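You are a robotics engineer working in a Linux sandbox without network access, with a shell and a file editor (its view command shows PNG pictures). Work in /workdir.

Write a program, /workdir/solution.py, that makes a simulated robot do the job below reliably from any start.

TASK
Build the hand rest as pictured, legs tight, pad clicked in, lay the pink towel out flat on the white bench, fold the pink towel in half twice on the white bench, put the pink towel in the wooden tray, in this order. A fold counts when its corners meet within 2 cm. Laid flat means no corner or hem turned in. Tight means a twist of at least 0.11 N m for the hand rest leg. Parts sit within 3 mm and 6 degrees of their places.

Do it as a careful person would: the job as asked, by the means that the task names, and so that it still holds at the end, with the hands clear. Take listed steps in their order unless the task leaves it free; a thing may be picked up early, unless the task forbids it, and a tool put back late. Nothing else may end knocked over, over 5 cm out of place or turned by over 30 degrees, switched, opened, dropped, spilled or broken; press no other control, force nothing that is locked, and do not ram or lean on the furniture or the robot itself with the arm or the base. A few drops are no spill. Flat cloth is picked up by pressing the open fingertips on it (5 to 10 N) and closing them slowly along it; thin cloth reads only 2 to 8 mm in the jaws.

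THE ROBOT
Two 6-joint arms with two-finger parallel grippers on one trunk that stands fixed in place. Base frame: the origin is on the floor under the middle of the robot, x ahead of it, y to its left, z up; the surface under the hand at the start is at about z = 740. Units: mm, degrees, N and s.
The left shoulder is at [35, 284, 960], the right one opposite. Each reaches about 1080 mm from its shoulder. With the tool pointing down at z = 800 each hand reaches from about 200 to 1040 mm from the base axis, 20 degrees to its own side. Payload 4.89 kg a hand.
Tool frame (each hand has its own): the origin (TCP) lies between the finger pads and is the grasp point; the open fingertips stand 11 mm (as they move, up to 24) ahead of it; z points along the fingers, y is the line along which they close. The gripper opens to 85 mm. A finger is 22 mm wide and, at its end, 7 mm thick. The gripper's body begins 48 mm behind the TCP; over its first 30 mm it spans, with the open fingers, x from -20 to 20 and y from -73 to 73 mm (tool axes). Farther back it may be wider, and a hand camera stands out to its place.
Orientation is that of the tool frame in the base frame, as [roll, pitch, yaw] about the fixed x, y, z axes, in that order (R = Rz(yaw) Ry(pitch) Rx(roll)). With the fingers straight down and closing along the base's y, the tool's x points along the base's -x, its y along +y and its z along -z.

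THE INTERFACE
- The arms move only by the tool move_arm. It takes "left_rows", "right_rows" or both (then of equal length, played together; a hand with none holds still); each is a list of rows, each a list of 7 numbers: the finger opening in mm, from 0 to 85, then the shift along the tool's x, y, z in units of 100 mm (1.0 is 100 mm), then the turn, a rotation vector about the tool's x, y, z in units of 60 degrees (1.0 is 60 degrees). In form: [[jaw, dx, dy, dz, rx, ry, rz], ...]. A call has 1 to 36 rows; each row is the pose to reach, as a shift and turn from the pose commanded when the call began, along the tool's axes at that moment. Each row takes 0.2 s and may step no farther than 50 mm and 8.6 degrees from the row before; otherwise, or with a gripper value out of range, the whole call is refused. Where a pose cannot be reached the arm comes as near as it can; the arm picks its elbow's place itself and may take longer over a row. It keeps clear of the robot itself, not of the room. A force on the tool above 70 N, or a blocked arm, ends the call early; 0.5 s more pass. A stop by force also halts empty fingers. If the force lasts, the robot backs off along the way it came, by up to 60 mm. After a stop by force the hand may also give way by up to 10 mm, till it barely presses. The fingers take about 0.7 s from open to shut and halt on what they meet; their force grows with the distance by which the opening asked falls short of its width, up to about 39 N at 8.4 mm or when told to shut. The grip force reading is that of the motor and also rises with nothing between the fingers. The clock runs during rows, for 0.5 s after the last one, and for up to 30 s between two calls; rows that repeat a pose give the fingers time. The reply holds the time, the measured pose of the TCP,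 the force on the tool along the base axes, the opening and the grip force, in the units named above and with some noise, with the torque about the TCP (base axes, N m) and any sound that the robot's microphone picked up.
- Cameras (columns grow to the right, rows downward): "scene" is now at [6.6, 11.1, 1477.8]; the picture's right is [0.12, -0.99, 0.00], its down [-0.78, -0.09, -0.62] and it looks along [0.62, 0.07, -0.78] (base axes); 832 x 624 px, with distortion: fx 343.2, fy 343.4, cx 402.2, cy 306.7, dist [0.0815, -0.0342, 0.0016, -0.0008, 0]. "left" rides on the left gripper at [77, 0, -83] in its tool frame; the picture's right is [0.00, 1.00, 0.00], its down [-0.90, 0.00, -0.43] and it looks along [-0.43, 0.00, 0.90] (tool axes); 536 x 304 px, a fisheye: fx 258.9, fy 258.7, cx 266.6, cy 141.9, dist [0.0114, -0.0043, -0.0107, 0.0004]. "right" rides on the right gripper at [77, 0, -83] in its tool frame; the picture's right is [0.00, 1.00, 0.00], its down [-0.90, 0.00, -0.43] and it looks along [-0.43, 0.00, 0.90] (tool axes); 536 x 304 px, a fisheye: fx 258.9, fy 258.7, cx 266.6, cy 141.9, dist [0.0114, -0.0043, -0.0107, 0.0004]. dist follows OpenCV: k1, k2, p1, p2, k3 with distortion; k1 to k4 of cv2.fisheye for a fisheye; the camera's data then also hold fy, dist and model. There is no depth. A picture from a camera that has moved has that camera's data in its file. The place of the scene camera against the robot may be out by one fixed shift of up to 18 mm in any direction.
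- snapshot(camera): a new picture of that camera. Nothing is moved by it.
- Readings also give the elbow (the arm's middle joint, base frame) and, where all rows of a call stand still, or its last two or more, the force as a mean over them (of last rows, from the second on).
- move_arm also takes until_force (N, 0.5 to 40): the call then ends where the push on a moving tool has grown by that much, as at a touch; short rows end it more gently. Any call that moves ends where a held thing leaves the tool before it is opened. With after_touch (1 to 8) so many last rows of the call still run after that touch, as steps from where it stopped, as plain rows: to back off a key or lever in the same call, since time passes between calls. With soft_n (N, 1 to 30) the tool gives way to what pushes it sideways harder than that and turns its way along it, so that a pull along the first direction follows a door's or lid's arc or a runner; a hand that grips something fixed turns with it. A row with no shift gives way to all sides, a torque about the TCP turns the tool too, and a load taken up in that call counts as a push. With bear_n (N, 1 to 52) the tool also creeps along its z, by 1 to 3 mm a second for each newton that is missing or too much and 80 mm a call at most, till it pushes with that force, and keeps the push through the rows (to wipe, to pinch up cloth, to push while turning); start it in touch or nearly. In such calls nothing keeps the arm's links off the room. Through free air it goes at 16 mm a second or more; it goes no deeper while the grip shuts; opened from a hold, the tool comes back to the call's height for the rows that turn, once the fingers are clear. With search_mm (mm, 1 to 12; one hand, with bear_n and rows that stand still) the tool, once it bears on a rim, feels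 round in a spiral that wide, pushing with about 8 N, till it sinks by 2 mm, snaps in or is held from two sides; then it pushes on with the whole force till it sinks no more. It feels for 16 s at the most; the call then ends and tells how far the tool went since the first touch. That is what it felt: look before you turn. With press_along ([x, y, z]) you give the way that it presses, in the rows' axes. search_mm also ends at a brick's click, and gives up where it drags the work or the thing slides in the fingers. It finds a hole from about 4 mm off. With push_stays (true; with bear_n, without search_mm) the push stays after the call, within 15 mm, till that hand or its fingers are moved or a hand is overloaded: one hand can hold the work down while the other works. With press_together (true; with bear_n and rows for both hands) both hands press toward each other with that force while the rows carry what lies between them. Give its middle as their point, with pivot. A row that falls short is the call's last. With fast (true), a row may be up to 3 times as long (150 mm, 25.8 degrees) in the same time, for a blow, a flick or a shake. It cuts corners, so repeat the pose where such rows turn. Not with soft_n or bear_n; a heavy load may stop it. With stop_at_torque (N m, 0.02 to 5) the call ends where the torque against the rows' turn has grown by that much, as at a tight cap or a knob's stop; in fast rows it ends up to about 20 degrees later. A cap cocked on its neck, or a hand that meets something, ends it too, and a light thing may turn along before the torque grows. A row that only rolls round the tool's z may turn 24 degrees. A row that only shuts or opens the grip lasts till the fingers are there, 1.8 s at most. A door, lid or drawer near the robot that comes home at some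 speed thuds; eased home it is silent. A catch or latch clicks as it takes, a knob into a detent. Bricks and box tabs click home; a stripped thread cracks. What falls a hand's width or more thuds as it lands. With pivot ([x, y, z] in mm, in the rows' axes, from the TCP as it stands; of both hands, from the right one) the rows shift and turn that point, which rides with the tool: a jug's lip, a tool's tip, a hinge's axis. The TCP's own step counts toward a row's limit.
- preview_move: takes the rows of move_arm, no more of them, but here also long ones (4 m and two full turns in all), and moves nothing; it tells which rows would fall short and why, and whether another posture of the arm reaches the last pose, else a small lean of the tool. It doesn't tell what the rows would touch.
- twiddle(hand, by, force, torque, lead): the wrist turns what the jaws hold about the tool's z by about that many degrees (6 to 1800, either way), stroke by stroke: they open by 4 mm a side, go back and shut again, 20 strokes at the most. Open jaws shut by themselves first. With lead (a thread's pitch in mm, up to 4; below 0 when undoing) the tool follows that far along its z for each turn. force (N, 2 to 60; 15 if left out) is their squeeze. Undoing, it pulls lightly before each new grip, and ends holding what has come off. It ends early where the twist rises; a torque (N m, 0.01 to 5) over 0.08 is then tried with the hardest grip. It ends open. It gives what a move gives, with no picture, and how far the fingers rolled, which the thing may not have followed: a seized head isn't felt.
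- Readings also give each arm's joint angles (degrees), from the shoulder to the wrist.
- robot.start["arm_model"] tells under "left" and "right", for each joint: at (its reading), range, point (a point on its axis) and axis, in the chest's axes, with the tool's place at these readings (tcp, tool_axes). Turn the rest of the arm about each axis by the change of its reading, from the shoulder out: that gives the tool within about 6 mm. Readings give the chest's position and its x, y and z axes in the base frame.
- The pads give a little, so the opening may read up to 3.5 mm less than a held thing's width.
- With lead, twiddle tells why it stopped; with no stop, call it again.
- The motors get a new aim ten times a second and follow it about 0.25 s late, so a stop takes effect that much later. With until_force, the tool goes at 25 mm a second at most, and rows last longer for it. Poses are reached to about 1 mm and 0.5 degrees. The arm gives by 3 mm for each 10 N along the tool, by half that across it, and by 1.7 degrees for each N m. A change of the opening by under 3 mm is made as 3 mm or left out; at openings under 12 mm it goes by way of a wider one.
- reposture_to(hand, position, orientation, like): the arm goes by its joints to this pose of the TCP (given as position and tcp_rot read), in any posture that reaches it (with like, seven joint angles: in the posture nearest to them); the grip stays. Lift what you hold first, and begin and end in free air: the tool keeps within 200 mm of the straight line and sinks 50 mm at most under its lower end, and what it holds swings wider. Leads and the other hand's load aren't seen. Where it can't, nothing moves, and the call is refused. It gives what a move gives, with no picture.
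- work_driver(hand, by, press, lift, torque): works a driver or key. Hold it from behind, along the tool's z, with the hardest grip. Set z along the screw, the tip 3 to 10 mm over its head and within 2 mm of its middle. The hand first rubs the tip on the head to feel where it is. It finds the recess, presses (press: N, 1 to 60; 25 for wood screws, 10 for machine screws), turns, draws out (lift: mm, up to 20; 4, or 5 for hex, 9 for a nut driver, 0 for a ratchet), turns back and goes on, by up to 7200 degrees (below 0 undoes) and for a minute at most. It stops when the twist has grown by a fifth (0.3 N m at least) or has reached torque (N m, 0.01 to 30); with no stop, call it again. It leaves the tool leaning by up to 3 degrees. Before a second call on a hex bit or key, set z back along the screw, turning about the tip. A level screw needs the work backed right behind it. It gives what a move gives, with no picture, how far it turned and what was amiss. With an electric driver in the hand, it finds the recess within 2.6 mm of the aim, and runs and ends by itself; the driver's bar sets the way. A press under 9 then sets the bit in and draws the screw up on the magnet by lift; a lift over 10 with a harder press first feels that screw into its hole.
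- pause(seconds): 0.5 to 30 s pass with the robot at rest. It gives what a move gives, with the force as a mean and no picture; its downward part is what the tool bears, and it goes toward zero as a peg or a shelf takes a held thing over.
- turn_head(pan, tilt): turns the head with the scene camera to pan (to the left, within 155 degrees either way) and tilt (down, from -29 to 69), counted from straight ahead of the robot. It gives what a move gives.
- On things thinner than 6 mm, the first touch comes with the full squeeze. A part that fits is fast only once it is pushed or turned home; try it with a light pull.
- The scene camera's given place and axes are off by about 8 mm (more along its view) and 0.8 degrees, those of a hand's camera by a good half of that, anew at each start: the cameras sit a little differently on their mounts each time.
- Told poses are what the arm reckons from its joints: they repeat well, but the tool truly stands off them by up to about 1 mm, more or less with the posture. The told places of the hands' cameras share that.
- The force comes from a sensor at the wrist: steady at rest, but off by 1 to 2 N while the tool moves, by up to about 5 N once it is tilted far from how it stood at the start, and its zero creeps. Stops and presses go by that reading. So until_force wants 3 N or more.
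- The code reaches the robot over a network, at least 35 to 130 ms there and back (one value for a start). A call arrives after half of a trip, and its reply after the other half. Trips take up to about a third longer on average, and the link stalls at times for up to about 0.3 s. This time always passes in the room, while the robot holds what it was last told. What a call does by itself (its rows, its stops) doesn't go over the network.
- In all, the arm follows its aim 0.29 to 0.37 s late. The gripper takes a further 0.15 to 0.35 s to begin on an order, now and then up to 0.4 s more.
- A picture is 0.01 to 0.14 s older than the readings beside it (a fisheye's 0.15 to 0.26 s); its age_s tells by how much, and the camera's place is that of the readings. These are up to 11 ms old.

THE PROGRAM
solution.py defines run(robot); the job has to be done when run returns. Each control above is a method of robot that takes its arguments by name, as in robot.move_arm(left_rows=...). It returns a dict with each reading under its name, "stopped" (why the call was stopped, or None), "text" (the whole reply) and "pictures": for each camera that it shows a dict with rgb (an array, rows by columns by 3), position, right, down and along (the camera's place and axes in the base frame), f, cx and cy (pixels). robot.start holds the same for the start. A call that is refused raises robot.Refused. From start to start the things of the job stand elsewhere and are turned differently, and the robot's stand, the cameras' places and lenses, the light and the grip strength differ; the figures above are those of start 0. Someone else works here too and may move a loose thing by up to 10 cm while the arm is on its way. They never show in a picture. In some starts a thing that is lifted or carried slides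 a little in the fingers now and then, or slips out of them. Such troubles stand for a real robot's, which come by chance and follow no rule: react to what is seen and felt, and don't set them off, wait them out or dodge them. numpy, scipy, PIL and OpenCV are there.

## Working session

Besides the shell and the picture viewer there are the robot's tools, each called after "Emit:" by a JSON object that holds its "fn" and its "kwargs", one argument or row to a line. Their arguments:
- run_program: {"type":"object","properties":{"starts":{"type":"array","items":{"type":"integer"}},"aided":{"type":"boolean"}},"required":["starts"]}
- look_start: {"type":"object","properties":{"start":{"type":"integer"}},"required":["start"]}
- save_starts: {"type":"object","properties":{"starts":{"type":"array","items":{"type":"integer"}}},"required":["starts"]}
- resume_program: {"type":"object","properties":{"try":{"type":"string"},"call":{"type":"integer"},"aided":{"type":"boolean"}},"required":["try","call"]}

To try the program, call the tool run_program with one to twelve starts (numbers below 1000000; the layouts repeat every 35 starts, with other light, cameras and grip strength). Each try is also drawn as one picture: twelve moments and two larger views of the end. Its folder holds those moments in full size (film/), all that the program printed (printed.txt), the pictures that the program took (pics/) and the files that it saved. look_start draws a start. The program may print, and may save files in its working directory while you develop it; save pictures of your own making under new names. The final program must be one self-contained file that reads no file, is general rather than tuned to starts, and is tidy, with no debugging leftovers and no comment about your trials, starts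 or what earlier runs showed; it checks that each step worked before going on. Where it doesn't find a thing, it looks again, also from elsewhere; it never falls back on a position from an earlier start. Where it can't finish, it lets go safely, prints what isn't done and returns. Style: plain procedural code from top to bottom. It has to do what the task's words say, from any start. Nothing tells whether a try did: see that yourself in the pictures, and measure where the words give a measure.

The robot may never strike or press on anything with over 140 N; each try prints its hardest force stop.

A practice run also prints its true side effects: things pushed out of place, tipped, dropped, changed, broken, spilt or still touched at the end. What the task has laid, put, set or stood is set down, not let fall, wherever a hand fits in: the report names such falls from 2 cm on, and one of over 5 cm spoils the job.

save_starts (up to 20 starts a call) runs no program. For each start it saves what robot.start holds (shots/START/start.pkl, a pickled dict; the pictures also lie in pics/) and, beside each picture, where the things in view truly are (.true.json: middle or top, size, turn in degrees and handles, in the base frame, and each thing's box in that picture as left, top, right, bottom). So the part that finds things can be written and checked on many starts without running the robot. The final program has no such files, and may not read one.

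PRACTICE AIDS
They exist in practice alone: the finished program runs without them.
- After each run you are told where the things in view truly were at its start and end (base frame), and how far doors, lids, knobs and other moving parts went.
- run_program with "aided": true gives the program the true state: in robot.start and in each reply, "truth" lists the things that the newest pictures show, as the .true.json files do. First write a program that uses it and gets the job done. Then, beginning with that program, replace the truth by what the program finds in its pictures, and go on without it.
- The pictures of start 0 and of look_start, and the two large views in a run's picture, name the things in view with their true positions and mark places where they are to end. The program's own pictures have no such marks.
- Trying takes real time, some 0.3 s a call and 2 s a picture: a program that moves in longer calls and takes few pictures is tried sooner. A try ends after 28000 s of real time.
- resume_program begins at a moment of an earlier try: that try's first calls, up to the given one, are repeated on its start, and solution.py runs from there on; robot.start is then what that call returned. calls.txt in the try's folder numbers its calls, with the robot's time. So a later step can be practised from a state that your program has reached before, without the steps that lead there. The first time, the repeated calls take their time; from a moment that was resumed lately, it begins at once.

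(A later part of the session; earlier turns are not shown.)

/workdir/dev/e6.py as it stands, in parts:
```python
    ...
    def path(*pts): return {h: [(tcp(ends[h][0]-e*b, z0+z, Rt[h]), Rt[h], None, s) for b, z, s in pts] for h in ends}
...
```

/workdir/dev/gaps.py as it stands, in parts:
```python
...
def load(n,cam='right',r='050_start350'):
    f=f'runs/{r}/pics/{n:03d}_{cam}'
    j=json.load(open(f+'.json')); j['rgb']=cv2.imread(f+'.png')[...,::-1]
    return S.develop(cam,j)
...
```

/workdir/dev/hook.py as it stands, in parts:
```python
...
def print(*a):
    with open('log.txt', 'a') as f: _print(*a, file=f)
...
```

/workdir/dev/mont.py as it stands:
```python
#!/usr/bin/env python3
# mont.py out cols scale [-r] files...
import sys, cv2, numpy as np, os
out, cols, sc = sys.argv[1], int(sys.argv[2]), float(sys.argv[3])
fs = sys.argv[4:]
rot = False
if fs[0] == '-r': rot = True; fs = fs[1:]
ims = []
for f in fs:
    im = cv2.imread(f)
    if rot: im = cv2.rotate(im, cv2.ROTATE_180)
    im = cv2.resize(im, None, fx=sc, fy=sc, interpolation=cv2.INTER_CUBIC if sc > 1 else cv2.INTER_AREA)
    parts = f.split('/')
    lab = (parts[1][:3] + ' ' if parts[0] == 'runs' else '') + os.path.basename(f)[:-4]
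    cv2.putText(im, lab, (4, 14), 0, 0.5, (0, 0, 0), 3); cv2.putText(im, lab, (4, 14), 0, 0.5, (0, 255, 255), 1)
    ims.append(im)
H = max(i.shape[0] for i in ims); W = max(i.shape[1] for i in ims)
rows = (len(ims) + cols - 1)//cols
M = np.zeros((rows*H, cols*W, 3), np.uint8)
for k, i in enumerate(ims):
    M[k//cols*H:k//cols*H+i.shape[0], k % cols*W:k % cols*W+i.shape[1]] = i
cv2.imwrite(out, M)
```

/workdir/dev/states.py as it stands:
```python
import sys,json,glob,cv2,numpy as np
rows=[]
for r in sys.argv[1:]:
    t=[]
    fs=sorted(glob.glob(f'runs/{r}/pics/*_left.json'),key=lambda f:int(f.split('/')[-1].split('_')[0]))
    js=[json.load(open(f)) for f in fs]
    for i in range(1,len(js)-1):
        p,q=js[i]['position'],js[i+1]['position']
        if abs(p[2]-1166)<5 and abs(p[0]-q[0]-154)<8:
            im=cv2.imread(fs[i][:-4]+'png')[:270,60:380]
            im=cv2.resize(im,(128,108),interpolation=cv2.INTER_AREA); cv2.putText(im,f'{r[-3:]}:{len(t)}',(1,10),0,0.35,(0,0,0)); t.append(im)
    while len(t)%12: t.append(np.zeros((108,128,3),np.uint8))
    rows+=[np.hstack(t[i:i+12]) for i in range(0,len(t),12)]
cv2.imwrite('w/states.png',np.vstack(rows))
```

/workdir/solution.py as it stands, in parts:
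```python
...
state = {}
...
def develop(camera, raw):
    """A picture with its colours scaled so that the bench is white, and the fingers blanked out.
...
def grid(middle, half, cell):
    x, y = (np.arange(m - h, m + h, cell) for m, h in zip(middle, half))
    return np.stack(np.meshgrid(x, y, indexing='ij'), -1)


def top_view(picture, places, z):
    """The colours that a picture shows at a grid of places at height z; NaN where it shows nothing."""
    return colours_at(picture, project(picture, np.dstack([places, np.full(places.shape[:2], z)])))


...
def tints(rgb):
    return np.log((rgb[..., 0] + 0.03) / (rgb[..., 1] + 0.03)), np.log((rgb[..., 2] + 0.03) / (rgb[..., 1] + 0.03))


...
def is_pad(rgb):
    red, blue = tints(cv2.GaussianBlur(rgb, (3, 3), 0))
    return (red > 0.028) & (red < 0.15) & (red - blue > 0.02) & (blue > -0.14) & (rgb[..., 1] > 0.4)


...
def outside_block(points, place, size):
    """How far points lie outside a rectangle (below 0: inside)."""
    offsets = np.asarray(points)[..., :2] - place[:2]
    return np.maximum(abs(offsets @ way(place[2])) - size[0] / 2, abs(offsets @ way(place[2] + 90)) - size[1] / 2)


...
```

Emit:
{"fn": "run_program", "kwargs": {
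  "starts": [352,355,358,360,362,364,366,368,375,380,384,385]
}}

```text
start 352: the program ran to its end; ended at 860 s after 329 calls; force stops 0; side effects: none; picture: runs/051_start352/film.png
truly, at the start (base frame, mm): hand rest deck middle [595.0, -147.0, 754.0], turned 0.0 degrees; hand rest leg middle [399.0, -132.0, 780.0], turned 21.0 degrees; hand rest leg middle [460.0, -68.0, 780.0], turned 46.0 degrees; wrist pad middle [571.0, -247.0, 762.0], turned 2.0 degrees; pink towel middle [596.0, 203.0, 766.0], its own corners [[525.0, 305.0, 743.0], [652.0, 218.0, 743.0], [514.0, 98.0, 743.0], [648.0, 308.0, 744.0]], 23% lying open; white bench top [745.0, 190.0, 740.0], turned 90.0 degrees; wooden tray top [538.0, 502.0, 746.0], turned -119.0 degrees; hand rest base middle [595.0, -53.0, 756.0], turned 0.0 degrees; purple work board middle [550.0, -145.0, 747.0], turned -90.0 degrees; wooden tray middle [538.0, 502.0, 754.0], turned -119.0 degrees; leaflet middle [885.0, 535.0, 873.0], turned -82.0 degrees
truly, at the end (base frame, mm): hand rest deck middle [594.0, -52.0, 825.0], turned 0.0 degrees; hand rest leg middle [530.0, -52.0, 792.0], turned 24.0 degrees; hand rest leg middle [660.0, -53.0, 792.0], turned 50.0 degrees; wrist pad middle [594.0, -52.0, 843.0], turned 0.0 degrees; pink towel middle [532.0, 516.0, 758.0], its own corners [[465.0, 607.0, 752.0], [465.0, 612.0, 761.0], [479.0, 606.0, 772.0], [474.0, 608.0, 749.0]], 27% lying open; white bench top [745.0, 190.0, 740.0], turned 90.0 degrees; wooden tray top [538.0, 502.0, 746.0], turned -119.0 degrees; wooden tray middle [538.0, 502.0, 754.0], turned -119.0 degrees
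The job is done.

start 355: the program ran to its end; ended at 936 s after 374 calls; force stops 0; side effects: none; picture: runs/051_start355/film.png
truly, at the start (base frame, mm): hand rest deck middle [545.0, -247.0, 754.0], turned 0.0 degrees; hand rest leg middle [415.0, -151.0, 780.0], turned -154.0 degrees; hand rest leg middle [362.0, -260.0, 780.0], turned 89.0 degrees; wrist pad middle [476.0, -326.0, 762.0], turned -179.0 degrees; pink towel middle [467.0, 149.0, 768.0], its own corners [[403.0, 237.0, 743.0], [520.0, 154.0, 743.0], [387.0, 107.0, 743.0], [473.0, 269.0, 746.0]], 22% lying open; white bench top [695.0, 90.0, 740.0], turned 90.0 degrees; wooden tray top [475.0, 437.0, 746.0], turned -104.0 degrees; leaflet middle [802.0, 431.0, 873.0], turned -96.0 degrees; hand rest base middle [545.0, -153.0, 756.0], turned 0.0 degrees; purple work board middle [500.0, -245.0, 747.0], turned -90.0 degrees; wooden tray middle [475.0, 437.0, 754.0], turned -104.0 degrees
truly, at the end (base frame, mm): hand rest deck middle [544.0, -152.0, 825.0], turned 0.0 degrees; hand rest leg middle [609.0, -152.0, 792.0], turned -149.0 degrees; hand rest leg middle [479.0, -152.0, 792.0], turned 90.0 degrees; wrist pad middle [544.0, -152.0, 843.0], turned -180.0 degrees; pink towel middle [466.0, 449.0, 758.0], its own corners [[395.0, 524.0, 769.0], [385.0, 525.0, 749.0], [382.0, 527.0, 755.0], [380.0, 526.0, 762.0]], 26% lying open; white bench top [695.0, 90.0, 740.0], turned 90.0 degrees; wooden tray top [475.0, 437.0, 746.0], turned -104.0 degrees; wooden tray middle [475.0, 437.0, 754.0], turned -104.0 degrees
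The job is done.

start 358: the program ran to its end; ended at 955 s after 393 calls; force stops 0; side effects: none; picture: runs/051_start358/film.png
truly, at the start (base frame, mm): hand rest deck middle [545.0, -147.0, 754.0], turned 0.0 degrees; hand rest leg middle [353.0, -61.0, 780.0], turned 144.0 degrees; hand rest leg middle [403.0, -79.0, 780.0], turned -135.0 degrees; wrist pad middle [545.0, -235.0, 762.0], turned 0.0 degrees; pink towel middle [531.0, 248.0, 767.0], its own corners [[478.0, 350.0, 743.0], [591.0, 257.0, 743.0], [446.0, 207.0, 743.0], [534.0, 370.0, 746.0]], 20% lying open; white bench top [695.0, 190.0, 740.0], turned 90.0 degrees; wooden tray top [505.0, 545.0, 746.0], turned -101.0 degrees; hand rest base middle [545.0, -53.0, 756.0], turned 0.0 degrees; purple work board middle [500.0, -145.0, 747.0], turned -90.0 degrees; wooden tray middle [505.0, 545.0, 754.0], turned -101.0 degrees; leaflet middle [856.0, 559.0, 873.0], turned -92.0 degrees
truly, at the end (base frame, mm): hand rest deck middle [544.0, -52.0, 825.0], turned 0.0 degrees; hand rest leg middle [480.0, -52.0, 792.0], turned 145.0 degrees; hand rest leg middle [610.0, -52.0, 792.0], turned -137.0 degrees; wrist pad middle [544.0, -52.0, 843.0], turned 0.0 degrees; pink towel middle [509.0, 558.0, 758.0], its own corners [[412.0, 622.0, 755.0], [414.0, 622.0, 762.0], [427.0, 616.0, 771.0], [418.0, 628.0, 749.0]], 26% lying open; white bench top [695.0, 190.0, 740.0], turned 90.0 degrees; wooden tray top [505.0, 545.0, 746.0], turned -101.0 degrees; wooden tray middle [505.0, 545.0, 754.0], turned -101.0 degrees
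The job is done.

start 360: the program ran to its end; ended at 500 s after 147 calls; force stops 0; side effects: none; picture: runs/051_start360/film.png
truly, at the start (base frame, mm): hand rest deck middle [601.0, -295.0, 754.0], turned 178.0 degrees; hand rest leg middle [588.0, -228.0, 780.0], turned -143.0 degrees; hand rest leg middle [413.0, -252.0, 780.0], turned -141.0 degrees; wrist pad middle [554.0, -391.0, 761.0], turned -168.0 degrees; pink towel middle [484.0, 66.0, 765.0], its own corners [[395.0, 139.0, 743.0], [520.0, 75.0, 742.0], [444.0, -62.0, 743.0], [499.0, 188.0, 744.0]], 25% lying open; white bench top [745.0, 90.0, 740.0], turned 90.0 degrees; wooden tray top [531.0, 380.0, 746.0], turned -66.0 degrees; purple work board middle [550.0, -245.0, 747.0], turned -90.0 degrees; hand rest base middle [595.0, -153.0, 756.0], turned 0.0 degrees; wooden tray middle [531.0, 380.0, 754.0], turned -66.0 degrees
truly, at the end (base frame, mm): hand rest deck middle [596.0, -152.0, 825.0], turned 180.0 degrees; hand rest leg middle [660.0, -152.0, 792.0], turned -141.0 degrees; hand rest leg middle [530.0, -151.0, 792.0], turned 96.0 degrees; wrist pad middle [554.0, -391.0, 761.0], turned -168.0 degrees; pink towel middle [484.0, 66.0, 765.0], its own corners [[395.0, 139.0, 743.0], [520.0, 75.0, 742.0], [444.0, -62.0, 743.0], [499.0, 188.0, 744.0]], 25% lying open; white bench top [745.0, 90.0, 740.0], turned 90.0 degrees; wooden tray top [531.0, 380.0, 746.0], turned -66.0 degrees; wooden tray middle [531.0, 380.0, 754.0], turned -66.0 degrees
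Stopped: the pad is not in sight. Not done: build the hand rest, lay the towel flat, fold the towel twice, put the towel in the tray.

start 362: the program ran to its end; ended at 767 s after 298 calls; force stops 0; side effects: none; picture: runs/051_start362/film.png
truly, at the start (base frame, mm): hand rest deck middle [595.0, -247.0, 754.0], turned 0.0 degrees; hand rest leg middle [436.0, -296.0, 780.0], turned -50.0 degrees; hand rest leg middle [413.0, -248.0, 780.0], turned 31.0 degrees; wrist pad middle [548.0, -371.0, 762.0], turned -169.0 degrees; pink towel middle [573.0, 83.0, 765.0], its own corners [[489.0, 158.0, 743.0], [629.0, 108.0, 743.0], [501.0, 0.0, 744.0], [558.0, 205.0, 745.0]], 21% lying open; white bench top [745.0, 90.0, 740.0], turned 90.0 degrees; wooden tray top [561.0, 460.0, 746.0], turned -106.0 degrees; purple work board middle [550.0, -245.0, 747.0], turned -90.0 degrees; hand rest base middle [595.0, -153.0, 756.0], turned 0.0 degrees
truly, at the end (base frame, mm): hand rest deck middle [594.0, -154.0, 825.0], turned 0.0 degrees; hand rest leg middle [530.0, -153.0, 792.0], turned -49.0 degrees; hand rest leg middle [660.0, -154.0, 792.0], turned 42.0 degrees; wrist pad middle [594.0, -154.0, 843.0], turned -180.0 degrees; pink towel middle [562.0, 465.0, 760.0], its own corners [[481.0, 536.0, 749.0], [485.0, 530.0, 775.0], [470.0, 539.0, 758.0], [480.0, 542.0, 755.0]], 26% lying open; white bench top [745.0, 90.0, 740.0], turned 90.0 degrees; wooden tray top [561.0, 460.0, 746.0], turned -106.0 degrees; wooden tray middle [561.0, 460.0, 754.0], turned -106.0 degrees
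The job is done.

start 364: the program ran to its end; ended at 294 s after 101 calls; force stops 0; side effects: none; picture: runs/051_start364/film.png
truly, at the start (base frame, mm): hand rest deck middle [595.0, -297.0, 754.0], turned 0.0 degrees; hand rest leg middle [455.0, -186.0, 780.0], turned 21.0 degrees; hand rest leg middle [401.0, -349.0, 780.0], turned 41.0 degrees; wrist pad middle [627.0, -433.0, 762.0], turned 135.0 degrees; pink towel middle [567.0, 42.0, 768.0], its own corners [[484.0, 111.0, 743.0], [613.0, 54.0, 743.0], [510.0, -66.0, 743.0], [534.0, 156.0, 744.0]], 19% lying open; white bench top [745.0, 40.0, 740.0], turned 90.0 degrees; wooden tray top [569.0, 373.0, 746.0], turned -72.0 degrees; purple work board middle [550.0, -295.0, 747.0], turned -90.0 degrees; hand rest base middle [595.0, -203.0, 756.0], turned 0.0 degrees; wooden tray middle [569.0, 373.0, 754.0], turned -72.0 degrees
truly, at the end (base frame, mm): hand rest deck middle [595.0, -297.0, 754.0], turned 0.0 degrees; hand rest leg middle [584.0, -196.0, 791.0], turned 4.0 degrees; hand rest leg middle [661.0, -202.0, 792.0], turned 46.0 degrees; wrist pad middle [627.0, -433.0, 762.0], turned 135.0 degrees; pink towel middle [567.0, 42.0, 768.0], its own corners [[484.0, 111.0, 743.0], [613.0, 54.0, 743.0], [510.0, -66.0, 743.0], [534.0, 156.0, 744.0]], 19% lying open; white bench top [745.0, 40.0, 740.0], turned 90.0 degrees; wooden tray top [569.0, 373.0, 746.0], turned -72.0 degrees; wooden tray middle [569.0, 373.0, 754.0], turned -72.0 degrees
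Stopped: no loose leg is in sight and in reach. Not done: build the hand rest, lay the towel flat, fold the towel twice, put the towel in the tray.

start 366: the program ran to its end; ended at 862 s after 337 calls; force stops 0; side effects: none; picture: runs/051_start366/film.png
truly, at the start (base frame, mm): hand rest deck middle [545.0, -197.0, 754.0], turned 0.0 degrees; hand rest leg middle [342.0, -155.0, 780.0], turned 18.0 degrees; hand rest leg middle [355.0, -205.0, 780.0], turned -142.0 degrees; wrist pad middle [522.0, -318.0, 762.0], turned 22.0 degrees; pink towel middle [510.0, 95.0, 769.0], its own corners [[420.0, 169.0, 743.0], [548.0, 106.0, 742.0], [471.0, -16.0, 743.0], [544.0, 189.0, 743.0]], 20% lying open; white bench top [695.0, 140.0, 740.0], turned 90.0 degrees; wooden tray top [514.0, 518.0, 746.0], turned -105.0 degrees; wooden tray middle [514.0, 518.0, 754.0], turned -105.0 degrees; purple work board middle [500.0, -195.0, 747.0], turned -90.0 degrees; hand rest base middle [545.0, -103.0, 756.0], turned 0.0 degrees; leaflet middle [900.0, 448.0, 873.0], turned -84.0 degrees
truly, at the end (base frame, mm): hand rest deck middle [541.0, -102.0, 825.0], turned 2.0 degrees; hand rest leg middle [477.0, -105.0, 792.0], turned 21.0 degrees; hand rest leg middle [607.0, -100.0, 792.0], turned -133.0 degrees; wrist pad middle [541.0, -102.0, 843.0], turned 2.0 degrees; pink towel middle [506.0, 530.0, 758.0], its own corners [[422.0, 598.0, 749.0], [428.0, 597.0, 780.0], [415.0, 601.0, 759.0], [414.0, 602.0, 753.0]], 26% lying open; white bench top [695.0, 140.0, 740.0], turned 90.0 degrees; wooden tray top [514.0, 519.0, 746.0], turned -105.0 degrees; wooden tray middle [514.0, 519.0, 754.0], turned -105.0 degrees
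The job is done.

start 368: the program ran to its end; ended at 1767 s after 818 calls; force stops 0; side effects: none; picture: runs/051_start368/film.png
truly, at the start (base frame, mm): hand rest deck middle [595.0, -347.0, 754.0], turned 0.0 degrees; hand rest leg middle [413.0, -303.0, 780.0], turned -55.0 degrees; hand rest leg middle [398.0, -244.0, 780.0], turned -13.0 degrees; wrist pad middle [603.0, -451.0, 762.0], turned -5.0 degrees; pink towel middle [584.0, -12.0, 767.0], its own corners [[514.0, 87.0, 743.0], [641.0, -4.0, 743.0], [499.0, -66.0, 743.0], [603.0, 109.0, 743.0]], 23% lying open; white bench top [745.0, -10.0, 740.0], turned 90.0 degrees; wooden tray top [517.0, 337.0, 746.0], turned -97.0 degrees; purple work board middle [550.0, -345.0, 747.0], turned -90.0 degrees; hand rest base middle [595.0, -253.0, 756.0], turned 0.0 degrees; leaflet middle [826.0, 355.0, 873.0], turned -91.0 degrees; wooden tray middle [517.0, 337.0, 754.0], turned -97.0 degrees
truly, at the end (base frame, mm): hand rest deck middle [596.0, -253.0, 825.0], turned 0.0 degrees; hand rest leg middle [660.0, -253.0, 792.0], turned -50.0 degrees; hand rest leg middle [530.0, -253.0, 792.0], turned -10.0 degrees; wrist pad middle [596.0, -253.0, 843.0], turned 0.0 degrees; pink towel middle [599.0, -83.0, 747.0], its own corners [[389.0, -170.0, 751.0], [739.0, -233.0, 753.0], [812.0, 2.0, 743.0], [468.0, 67.0, 747.0]], 82% lying open; white bench top [745.0, -10.0, 740.0], turned 90.0 degrees; wooden tray top [517.0, 337.0, 746.0], turned -97.0 degrees; wooden tray middle [517.0, 337.0, 754.0], turned -97.0 degrees
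Stopped: the towel does not come right. Not done: lay the towel flat, fold the towel twice, put the towel in the tray.

start 375: the program ran to its end; ended at 830 s after 333 calls; force stops 0; side effects: none; picture: runs/051_start375/film.png
truly, at the start (base frame, mm): hand rest deck middle [595.0, -147.0, 754.0], turned 0.0 degrees; hand rest leg middle [413.0, -123.0, 780.0], turned -123.0 degrees; hand rest leg middle [409.0, -28.0, 780.0], turned 66.0 degrees; wrist pad middle [597.0, -289.0, 761.0], turned 6.0 degrees; pink towel middle [556.0, 214.0, 767.0], its own corners [[488.0, 317.0, 743.0], [614.0, 225.0, 743.0], [474.0, 164.0, 743.0], [550.0, 330.0, 754.0]], 21% lying open; white bench top [745.0, 190.0, 740.0], turned 90.0 degrees; wooden tray top [534.0, 546.0, 746.0], turned -67.0 degrees; purple work board middle [550.0, -145.0, 747.0], turned -90.0 degrees; hand rest base middle [595.0, -53.0, 756.0], turned 0.0 degrees; wooden tray middle [534.0, 546.0, 754.0], turned -67.0 degrees; leaflet middle [941.0, 549.0, 873.0], turned -90.0 degrees
truly, at the end (base frame, mm): hand rest deck middle [594.0, -52.0, 825.0], turned 0.0 degrees; hand rest leg middle [660.0, -53.0, 792.0], turned -120.0 degrees; hand rest leg middle [530.0, -53.0, 792.0], turned 67.0 degrees; wrist pad middle [594.0, -52.0, 843.0], turned 0.0 degrees; pink towel middle [520.0, 547.0, 759.0], its own corners [[407.0, 553.0, 764.0], [413.0, 551.0, 749.0], [428.0, 559.0, 749.0], [420.0, 562.0, 787.0]], 26% lying open; white bench top [745.0, 190.0, 740.0], turned 90.0 degrees; wooden tray top [534.0, 546.0, 746.0], turned -67.0 degrees; wooden tray middle [534.0, 546.0, 754.0], turned -67.0 degrees
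The job is done.

start 380: the program ran to its end; ended at 515 s after 170 calls; force stops 0; side effects: none; picture: runs/051_start380/film.png
truly, at the start (base frame, mm): hand rest deck middle [495.0, -247.0, 754.0], turned 0.0 degrees; hand rest leg middle [360.0, -232.0, 780.0], turned 32.0 degrees; hand rest leg middle [313.0, -164.0, 780.0], turned -73.0 degrees; wrist pad middle [495.0, -335.0, 762.0], turned 0.0 degrees; pink towel middle [444.0, 69.0, 765.0], its own corners [[359.0, 151.0, 743.0], [479.0, 70.0, 742.0], [400.0, 39.0, 772.0], [490.0, 169.0, 745.0]], 23% lying open; white bench top [645.0, 90.0, 740.0], turned 90.0 degrees; wooden tray top [457.0, 451.0, 746.0], turned -60.0 degrees; purple work board middle [450.0, -245.0, 747.0], turned -90.0 degrees; leaflet middle [841.0, 401.0, 873.0], turned -78.0 degrees; hand rest base middle [495.0, -153.0, 756.0], turned 0.0 degrees; wooden tray middle [457.0, 451.0, 754.0], turned -60.0 degrees
truly, at the end (base frame, mm): hand rest deck middle [523.0, -259.0, 754.0], turned 0.0 degrees; hand rest leg middle [560.0, -153.0, 792.0], turned 34.0 degrees; hand rest leg middle [430.0, -154.0, 792.0], turned -69.0 degrees; wrist pad middle [495.0, -337.0, 762.0], turned -1.0 degrees; pink towel middle [444.0, 69.0, 765.0], its own corners [[359.0, 151.0, 743.0], [479.0, 70.0, 742.0], [400.0, 39.0, 772.0], [490.0, 169.0, 745.0]], 23% lying open; white bench top [645.0, 90.0, 740.0], turned 90.0 degrees; wooden tray top [457.0, 451.0, 746.0], turned -60.0 degrees; wooden tray middle [457.0, 451.0, 754.0], turned -60.0 degrees
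Stopped: the deck does not go on the legs. Not done: build the hand rest, lay the towel flat, fold the towel twice, put the towel in the tray.

start 384: the program ran to its end; ended at 826 s after 328 calls; force stops 0; side effects: none; picture: runs/051_start384/film.png
truly, at the start (base frame, mm): hand rest deck middle [545.0, -247.0, 754.0], turned 0.0 degrees; hand rest leg middle [354.0, -295.0, 780.0], turned -7.0 degrees; hand rest leg middle [374.0, -138.0, 780.0], turned -148.0 degrees; wrist pad middle [594.0, -387.0, 761.0], turned -8.0 degrees; pink towel middle [519.0, 76.0, 768.0], its own corners [[433.0, 141.0, 743.0], [558.0, 82.0, 742.0], [485.0, -42.0, 743.0], [520.0, 197.0, 743.0]], 20% lying open; white bench top [695.0, 90.0, 740.0], turned 90.0 degrees; wooden tray top [484.0, 389.0, 746.0], turned -82.0 degrees; purple work board middle [500.0, -245.0, 747.0], turned -90.0 degrees; hand rest base middle [545.0, -153.0, 756.0], turned 0.0 degrees; wooden tray middle [484.0, 389.0, 754.0], turned -82.0 degrees
truly, at the end (base frame, mm): hand rest deck middle [544.0, -153.0, 825.0], turned 0.0 degrees; hand rest leg middle [609.0, -154.0, 792.0], turned -3.0 degrees; hand rest leg middle [479.0, -153.0, 792.0], turned -145.0 degrees; wrist pad middle [544.0, -153.0, 843.0], turned 0.0 degrees; pink towel middle [480.0, 402.0, 758.0], its own corners [[370.0, 439.0, 749.0], [371.0, 440.0, 769.0], [381.0, 444.0, 772.0], [382.0, 441.0, 749.0]], 26% lying open; white bench top [695.0, 90.0, 740.0], turned 90.0 degrees; wooden tray top [484.0, 389.0, 746.0], turned -82.0 degrees; wooden tray middle [484.0, 389.0, 754.0], turned -82.0 degrees
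The job is done.

start 385: the program ran to its end; ended at 1741 s after 791 calls; force stops 0; side effects: none; picture: runs/051_start385/film.png
truly, at the start (base frame, mm): hand rest deck middle [595.0, -247.0, 754.0], turned 0.0 degrees; hand rest leg middle [406.0, -189.0, 780.0], turned 178.0 degrees; hand rest leg middle [413.0, -134.0, 780.0], turned 120.0 degrees; wrist pad middle [614.0, -386.0, 762.0], turned 30.0 degrees; pink towel middle [575.0, 72.0, 768.0], its own corners [[490.0, 154.0, 743.0], [628.0, 97.0, 743.0], [506.0, -35.0, 744.0], [587.0, 177.0, 743.0]], 20% lying open; white bench top [745.0, 90.0, 740.0], turned 90.0 degrees; wooden tray top [534.0, 455.0, 746.0], turned -73.0 degrees; purple work board middle [550.0, -245.0, 747.0], turned -90.0 degrees; hand rest base middle [595.0, -153.0, 756.0], turned 0.0 degrees; wooden tray middle [534.0, 455.0, 754.0], turned -73.0 degrees
truly, at the end (base frame, mm): hand rest deck middle [594.0, -153.0, 825.0], turned 0.0 degrees; hand rest leg middle [660.0, -153.0, 792.0], turned -179.0 degrees; hand rest leg middle [530.0, -153.0, 792.0], turned 123.0 degrees; wrist pad middle [594.0, -153.0, 843.0], turned 0.0 degrees; pink towel middle [570.0, 56.0, 743.0], its own corners [[757.0, -85.0, 746.0], [382.0, -84.0, 743.0], [383.0, 194.0, 743.0], [762.0, 192.0, 749.0]], 100% lying open; white bench top [745.0, 90.0, 740.0], turned 90.0 degrees; wooden tray top [534.0, 455.0, 746.0], turned -73.0 degrees; wooden tray middle [534.0, 455.0, 754.0], turned -73.0 degrees
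Stopped: the towel does not come right. Not done: lay the towel flat, fold the towel twice, put the towel in the tray.
```

```bash
cd /workdir; cp dev/solution_final.py solution.py; python3 - <<'E'
import json,glob,numpy as np,itertools
C={352:[[465.0, 607.0, 752.0], [465.0, 612.0, 761.0], [479.0, 606.0, 772.0], [474.0, 608.0, 749.0]],355:[[395.0, 524.0, 769.0], [385.0, 525.0, 749.0], [382.0, 527.0, 755.0], [380.0, 526.0, 762.0]],358:[[412.0, 622.0, 755.0], [414.0, 622.0, 762.0], [427.0, 616.0, 771.0], [418.0, 628.0, 749.0]],362:[[481.0, 536.0, 749.0], [485.0, 530.0, 775.0], [470.0, 539.0, 758.0], [480.0, 542.0, 755.0]],366:[[422.0, 598.0, 749.0], [428.0, 597.0, 780.0], [415.0, 601.0, 759.0], [414.0, 602.0, 753.0]],375:[[407.0, 553.0, 764.0], [413.0, 551.0, 749.0], [428.0, 559.0, 749.0], [420.0, 562.0, 787.0]],384:[[370.0, 439.0, 749.0], [371.0, 440.0, 769.0], [381.0, 444.0, 772.0], [382.0, 441.0, 749.0]]}
print({k:round(max(np.linalg.norm((a-b)[:2]) for a,b in itertools.combinations(np.array(c),2)),1) for k,c in C.items()})
for s,a in ((360,100),(364,50),(380,80)):
    L=[l.split() for l in open(f'runs/051_start{s}/calls.txt')]
    t0=0;out=[]
    for l in L:
        t=float(l[1]); out.append(f"{l[0]}:{l[3][:2]}{t-t0:.1f}"); t0=t
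    print(s,' '.join(out[a:]))
    fs=sorted(glob.glob(f'runs/051_start{s}/pics/*_right.json'),key=lambda f:int(f.split('/')[-1].split('_')[0]))
    print(' | '.join(f.split('/')[-1][:3]+str([round(x) for x in json.load(open(f))['position']]).replace(' ','') for f in fs[-24:]))
E
python3 dev/mont.py w/f.png 3 0.9 $(ls runs/051_start360/pics/*_right.png | tail -6) $(ls runs/051_start364/pics/*_right.png | tail -8 | head -3) $(ls runs/051_start380/pics/*_right.png | tail -9); python3 dev/states.py 051_start368 051_start385
```

```text
{352: np.float64(15.2), 355: np.float64(15.1), 358: np.float64(16.2), 362: np.float64(17.5), 366: np.float64(14.9), 375: np.float64(21.8), 384: np.float64(12.2)}
360 101:sn0.1 102:mo4.6 103:sn0.1 104:mo1.5 105:mo2.6 106:mo2.8 107:mo2.5 108:mo4.0 109:mo1.4 110:mo1.4 111:mo9.2 112:mo1.3 113:mo1.9 114:mo1.6 115:mo2.5 116:sn0.1 117:mo2.8 118:sn0.1 119:mo4.3 120:sn0.1 121:mo6.7 122:sn0.1 123:mo4.2 124:sn0.1 125:mo2.8 126:sn0.1 127:mo4.2 128:sn0.1 129:mo6.8 130:sn0.1 131:mo3.9 132:sn0.0 133:mo3.0 134:sn0.1 135:mo4.3 136:sn0.1 137:mo3.5 138:sn0.2 139:mo6.4 140:sn0.1 141:mo3.0 142:sn0.1 143:mo4.3 144:sn0.0 145:mo4.8 146:sn0.1 147:mo4.4
111[612,-355,1187] | 113[608,-173,977] | 116[609,-132,977] | 118[481,-155,1186] | 120[611,-354,1186] | 122[606,-317,982] | 124[605,-276,983] | 127[482,-291,906] | 141[482,-154,1186] | 143[611,-354,1186] | 145[596,-176,1054] | 147[597,-122,1054] | 150[482,-154,1186] | 152[612,-354,1186] | 154[619,-575,1026] | 156[479,-526,1026] | 158[491,-134,1186] | 160[592,-355,1186] | 163[221,-503,1025] | 165[235,-366,1026] | 167[610,-175,1188] | 169[482,-394,1186] | 171[221,-291,1026] | 173[252,-128,1026]
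364 51:sn0.1 52:mo2.7 53:sn0.0 54:mo4.3 55:sn0.1 56:mo6.7 57:sn0.0 58:mo4.1 59:sn0.1 60:mo2.6 61:sn0.1 62:mo4.3 63:sn0.1 64:pr0.0 65:pr0.1 66:mo4.3 67:sn0.0 68:mo1.5 69:mo2.5 70:mo2.2 71:mo2.7 72:mo3.8 73:mo1.2 74:mo1.7 75:mo17.6 76:mo0.9 77:tw63.3 78:tw21.5 79:mo1.9 80:mo1.5 81:mo2.6 82:sn0.1 83:mo2.7 84:sn0.0 85:mo4.3 86:sn0.1 87:mo6.6 88:sn0.1 89:mo4.1 90:sn0.1 91:mo2.6 92:sn0.1 93:mo4.1 94:sn0.0 95:mo2.9 96:sn0.1 97:mo6.7 98:sn0.0 99:mo2.9 100:sn0.0 101:mo3.9
039[595,-224,976] | 042[595,-184,977] | 044[480,-207,1186] | 047[610,-406,1186] | 049[454,-269,976] | 054[332,-187,939] | 064[481,-206,1187] | 067[611,-406,1186] | 069[595,-224,977] | 072[596,-184,977] | 074[481,-206,1187] | 077[610,-406,1187] | 079[400,-434,976] | 084[278,-351,939] | 103[480,-206,1186] | 105[610,-406,1186] | 108[595,-224,977] | 110[595,-184,977] | 112[480,-206,1186] | 114[610,-406,1186] | 117[490,-187,1187] | 119[590,-406,1186] | 121[610,-226,1186] | 124[480,-446,1186]
380 81:mo2.0 82:tw62.2 83:tw22.3 84:mo2.1 85:mo1.5 86:mo3.5 87:sn0.1 88:mo2.7 89:sn0.1 90:mo4.3 91:sn0.1 92:mo6.7 93:sn0.1 94:mo4.1 95:sn0.1 96:mo2.7 97:sn0.1 98:mo4.2 99:sn0.1 100:mo6.7 101:sn0.0 102:mo4.6 103:sn0.1 104:mo3.1 105:sn0.1 106:mo2.7 107:sn0.1 108:mo4.3 109:sn0.2 110:mo6.8 111:sn0.1 112:mo4.1 113:sn0.1 114:mo2.7 115:sn0.1 116:mo4.2 117:sn0.1 118:mo6.7 119:sn0.2 120:mo4.5 121:sn0.1 122:mo1.5 123:mo2.4 124:mo2.2 125:mo1.5 126:mo2.9 127:sn0.1 128:mo2.7 129:sn0.1 130:mo4.3 131:sn0.0 132:mo6.7 133:sn0.1 134:mo4.1 135:sn0.1 136:mo2.7 137:sn0.1 138:mo4.2 139:sn0.1 140:mo6.7 141:sn0.1 142:mo4.5 143:sn0.1 144:mo1.5 145:mo2.4 146:mo2.1 147:mo1.4 148:mo2.9 149:sn0.1 150:mo2.7 151:sn0.1 152:mo4.3 153:sn0.1 154:mo6.7 155:sn0.1 156:mo4.1 157:sn0.1 158:mo2.7 159:sn0.1 160:mo4.2 161:sn0.1 162:mo6.7 163:sn0.1 164:mo4.6 165:sn0.1 166:mo1.5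 167:mo2.4 168:mo2.3 169:mo1.5 170:mo3.5
135[496,-135,977] | 138[381,-156,1186] | 140[511,-356,1186] | 142[522,-280,982] | 144[523,-239,982] | 146[402,-260,907] | 153[380,-157,1186] | 155[511,-357,1186] | 157[496,-174,977] | 159[495,-134,976] | 162[381,-157,1186] | 164[511,-357,1187] | 166[524,-280,982] | 168[522,-239,982] | 170[400,-261,907] | 177[381,-157,1187] | 179[511,-358,1186] | 181[496,-175,977] | 183[496,-134,977] | 185[381,-157,1186] | 188[512,-357,1186] | 190[523,-280,982] | 192[523,-238,982] | 194[401,-260,907]
```

View /workdir/w/f.png

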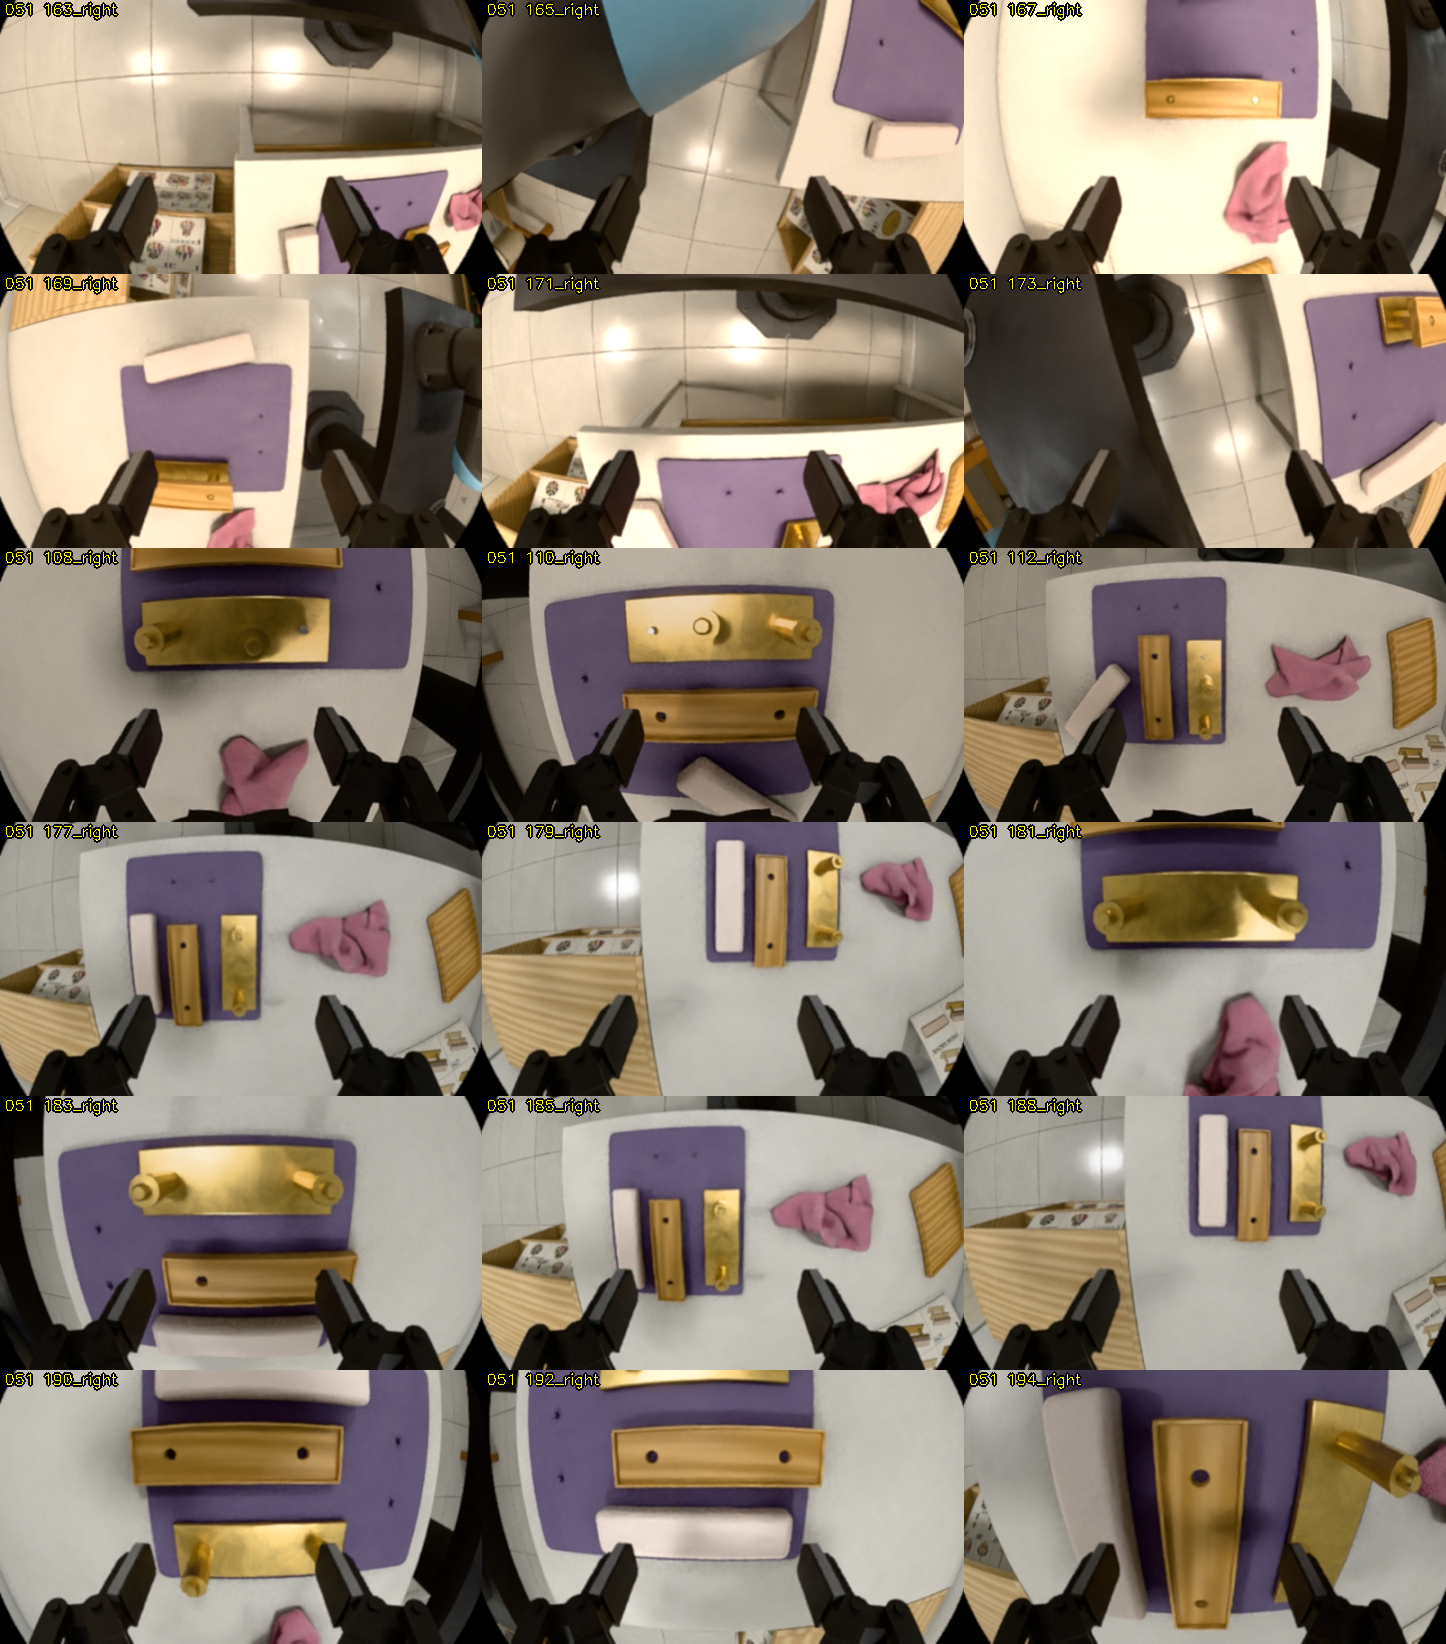

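View /workdir/w/states.png

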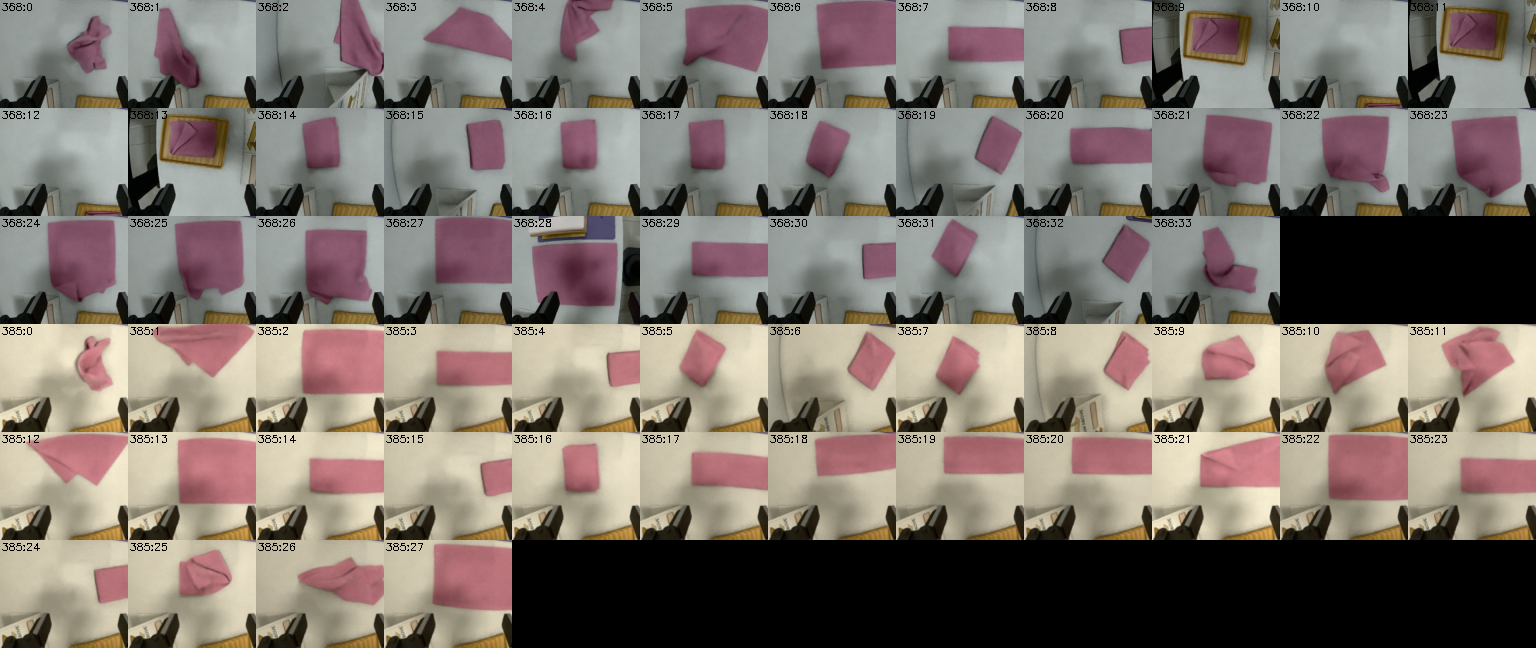

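```bash
cd /workdir; python3 dev/gaps.py | tail -12 | tr '\n' ' '; cat > dev/padv.py <<'E'
import sys,json,glob,cv2,numpy as np,math
sys.path.insert(0,'/workdir')
import solution as S
np.set_printoptions(precision=2,suppress=True)
S.state.update(cast={},opening={'left':85,'right':85},mount={c:np.zeros(9) for c in ('left','right','scene')})
def load(n,cam='right',r='051_start360'):
    f=f'runs/{r}/pics/{n:03d}_{cam}'
    j=json.load(open(f+'.json')); j['rgb']=cv2.imread(f+'.png')[...,::-1]
    return S.develop(cam,j)
places=S.grid((550,-245),(330,330),3); ims=[]; ms=[]
ins=S.outside_block(places,np.array([554,-391,12.]),S.PAD)
for n in (150,152,158,160,167,169):
    p=load(n); v=S.top_view(p,places,772); r,b=S.tints(cv2.GaussianBlur(v,(3,3),0))
    print(n,'pad',np.nanpercentile(r[ins<-5],[10,50,90]).round(3).tolist(),np.nanmedian(b[ins<-5]).round(3),np.nanmedian(v[ins<-5],0),'bench',np.nanpercentile(r[(ins>10)&(ins<40)&(v[...,1]>.7)],[10,50,90]).round(3).tolist())
    ims.append(np.uint8(np.clip(np.nan_to_num(v)[...,::-1]*220,0,255))); ms.append(np.dstack([S.is_pad(v)*255]*3).astype(np.uint8))
cv2.imwrite('w/p.png',np.vstack([np.hstack(ims),np.hstack(ms),cv2.resize(np.hstack([cv2.imread(f'runs/051_start360/pics/{n}_right.png') for n in (152,154,156)]),(1320,250))]))
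E
python3 dev/padv.py 2>/dev/null
```

```text
352 ['h24', 21.5, 11.1] 355 ['h33', 18.7, 13.7] 358 ['h20', 13.5] 360 [] 362 ['h24', 13.7] 364 [] 366 ['h25', 21.2, 13.1] 368 [] 375 ['h45', 21.2, 14.9] 380 [] 384 ['h20', 20.5, 10.0] 385 [] 150 pad [-0.003, 0.024, 0.07] 0.002 [1.   0.98 0.98] bench [-0.004, 0.0, 0.008]
152 pad [-0.001, 0.0, 0.015] 0.02 [1.   1.   1.02] bench [0.0, 0.005, 0.049]
158 pad [0.041, 0.045, 0.062] 0.002 [0.92 0.88 0.88] bench [-0.012, -0.008, -0.0]
160 pad [-0.0, 0.0, 0.004] 0.016 [1.   1.   1.02] bench [-0.0, 0.001, 0.024]
167 pad [nan, nan, nan] nan [nan nan nan] bench nan
169 pad [-0.0, 0.02, 0.044] 0.001 [1.   0.98 0.98] bench [0.003, 0.009, 0.014]
```

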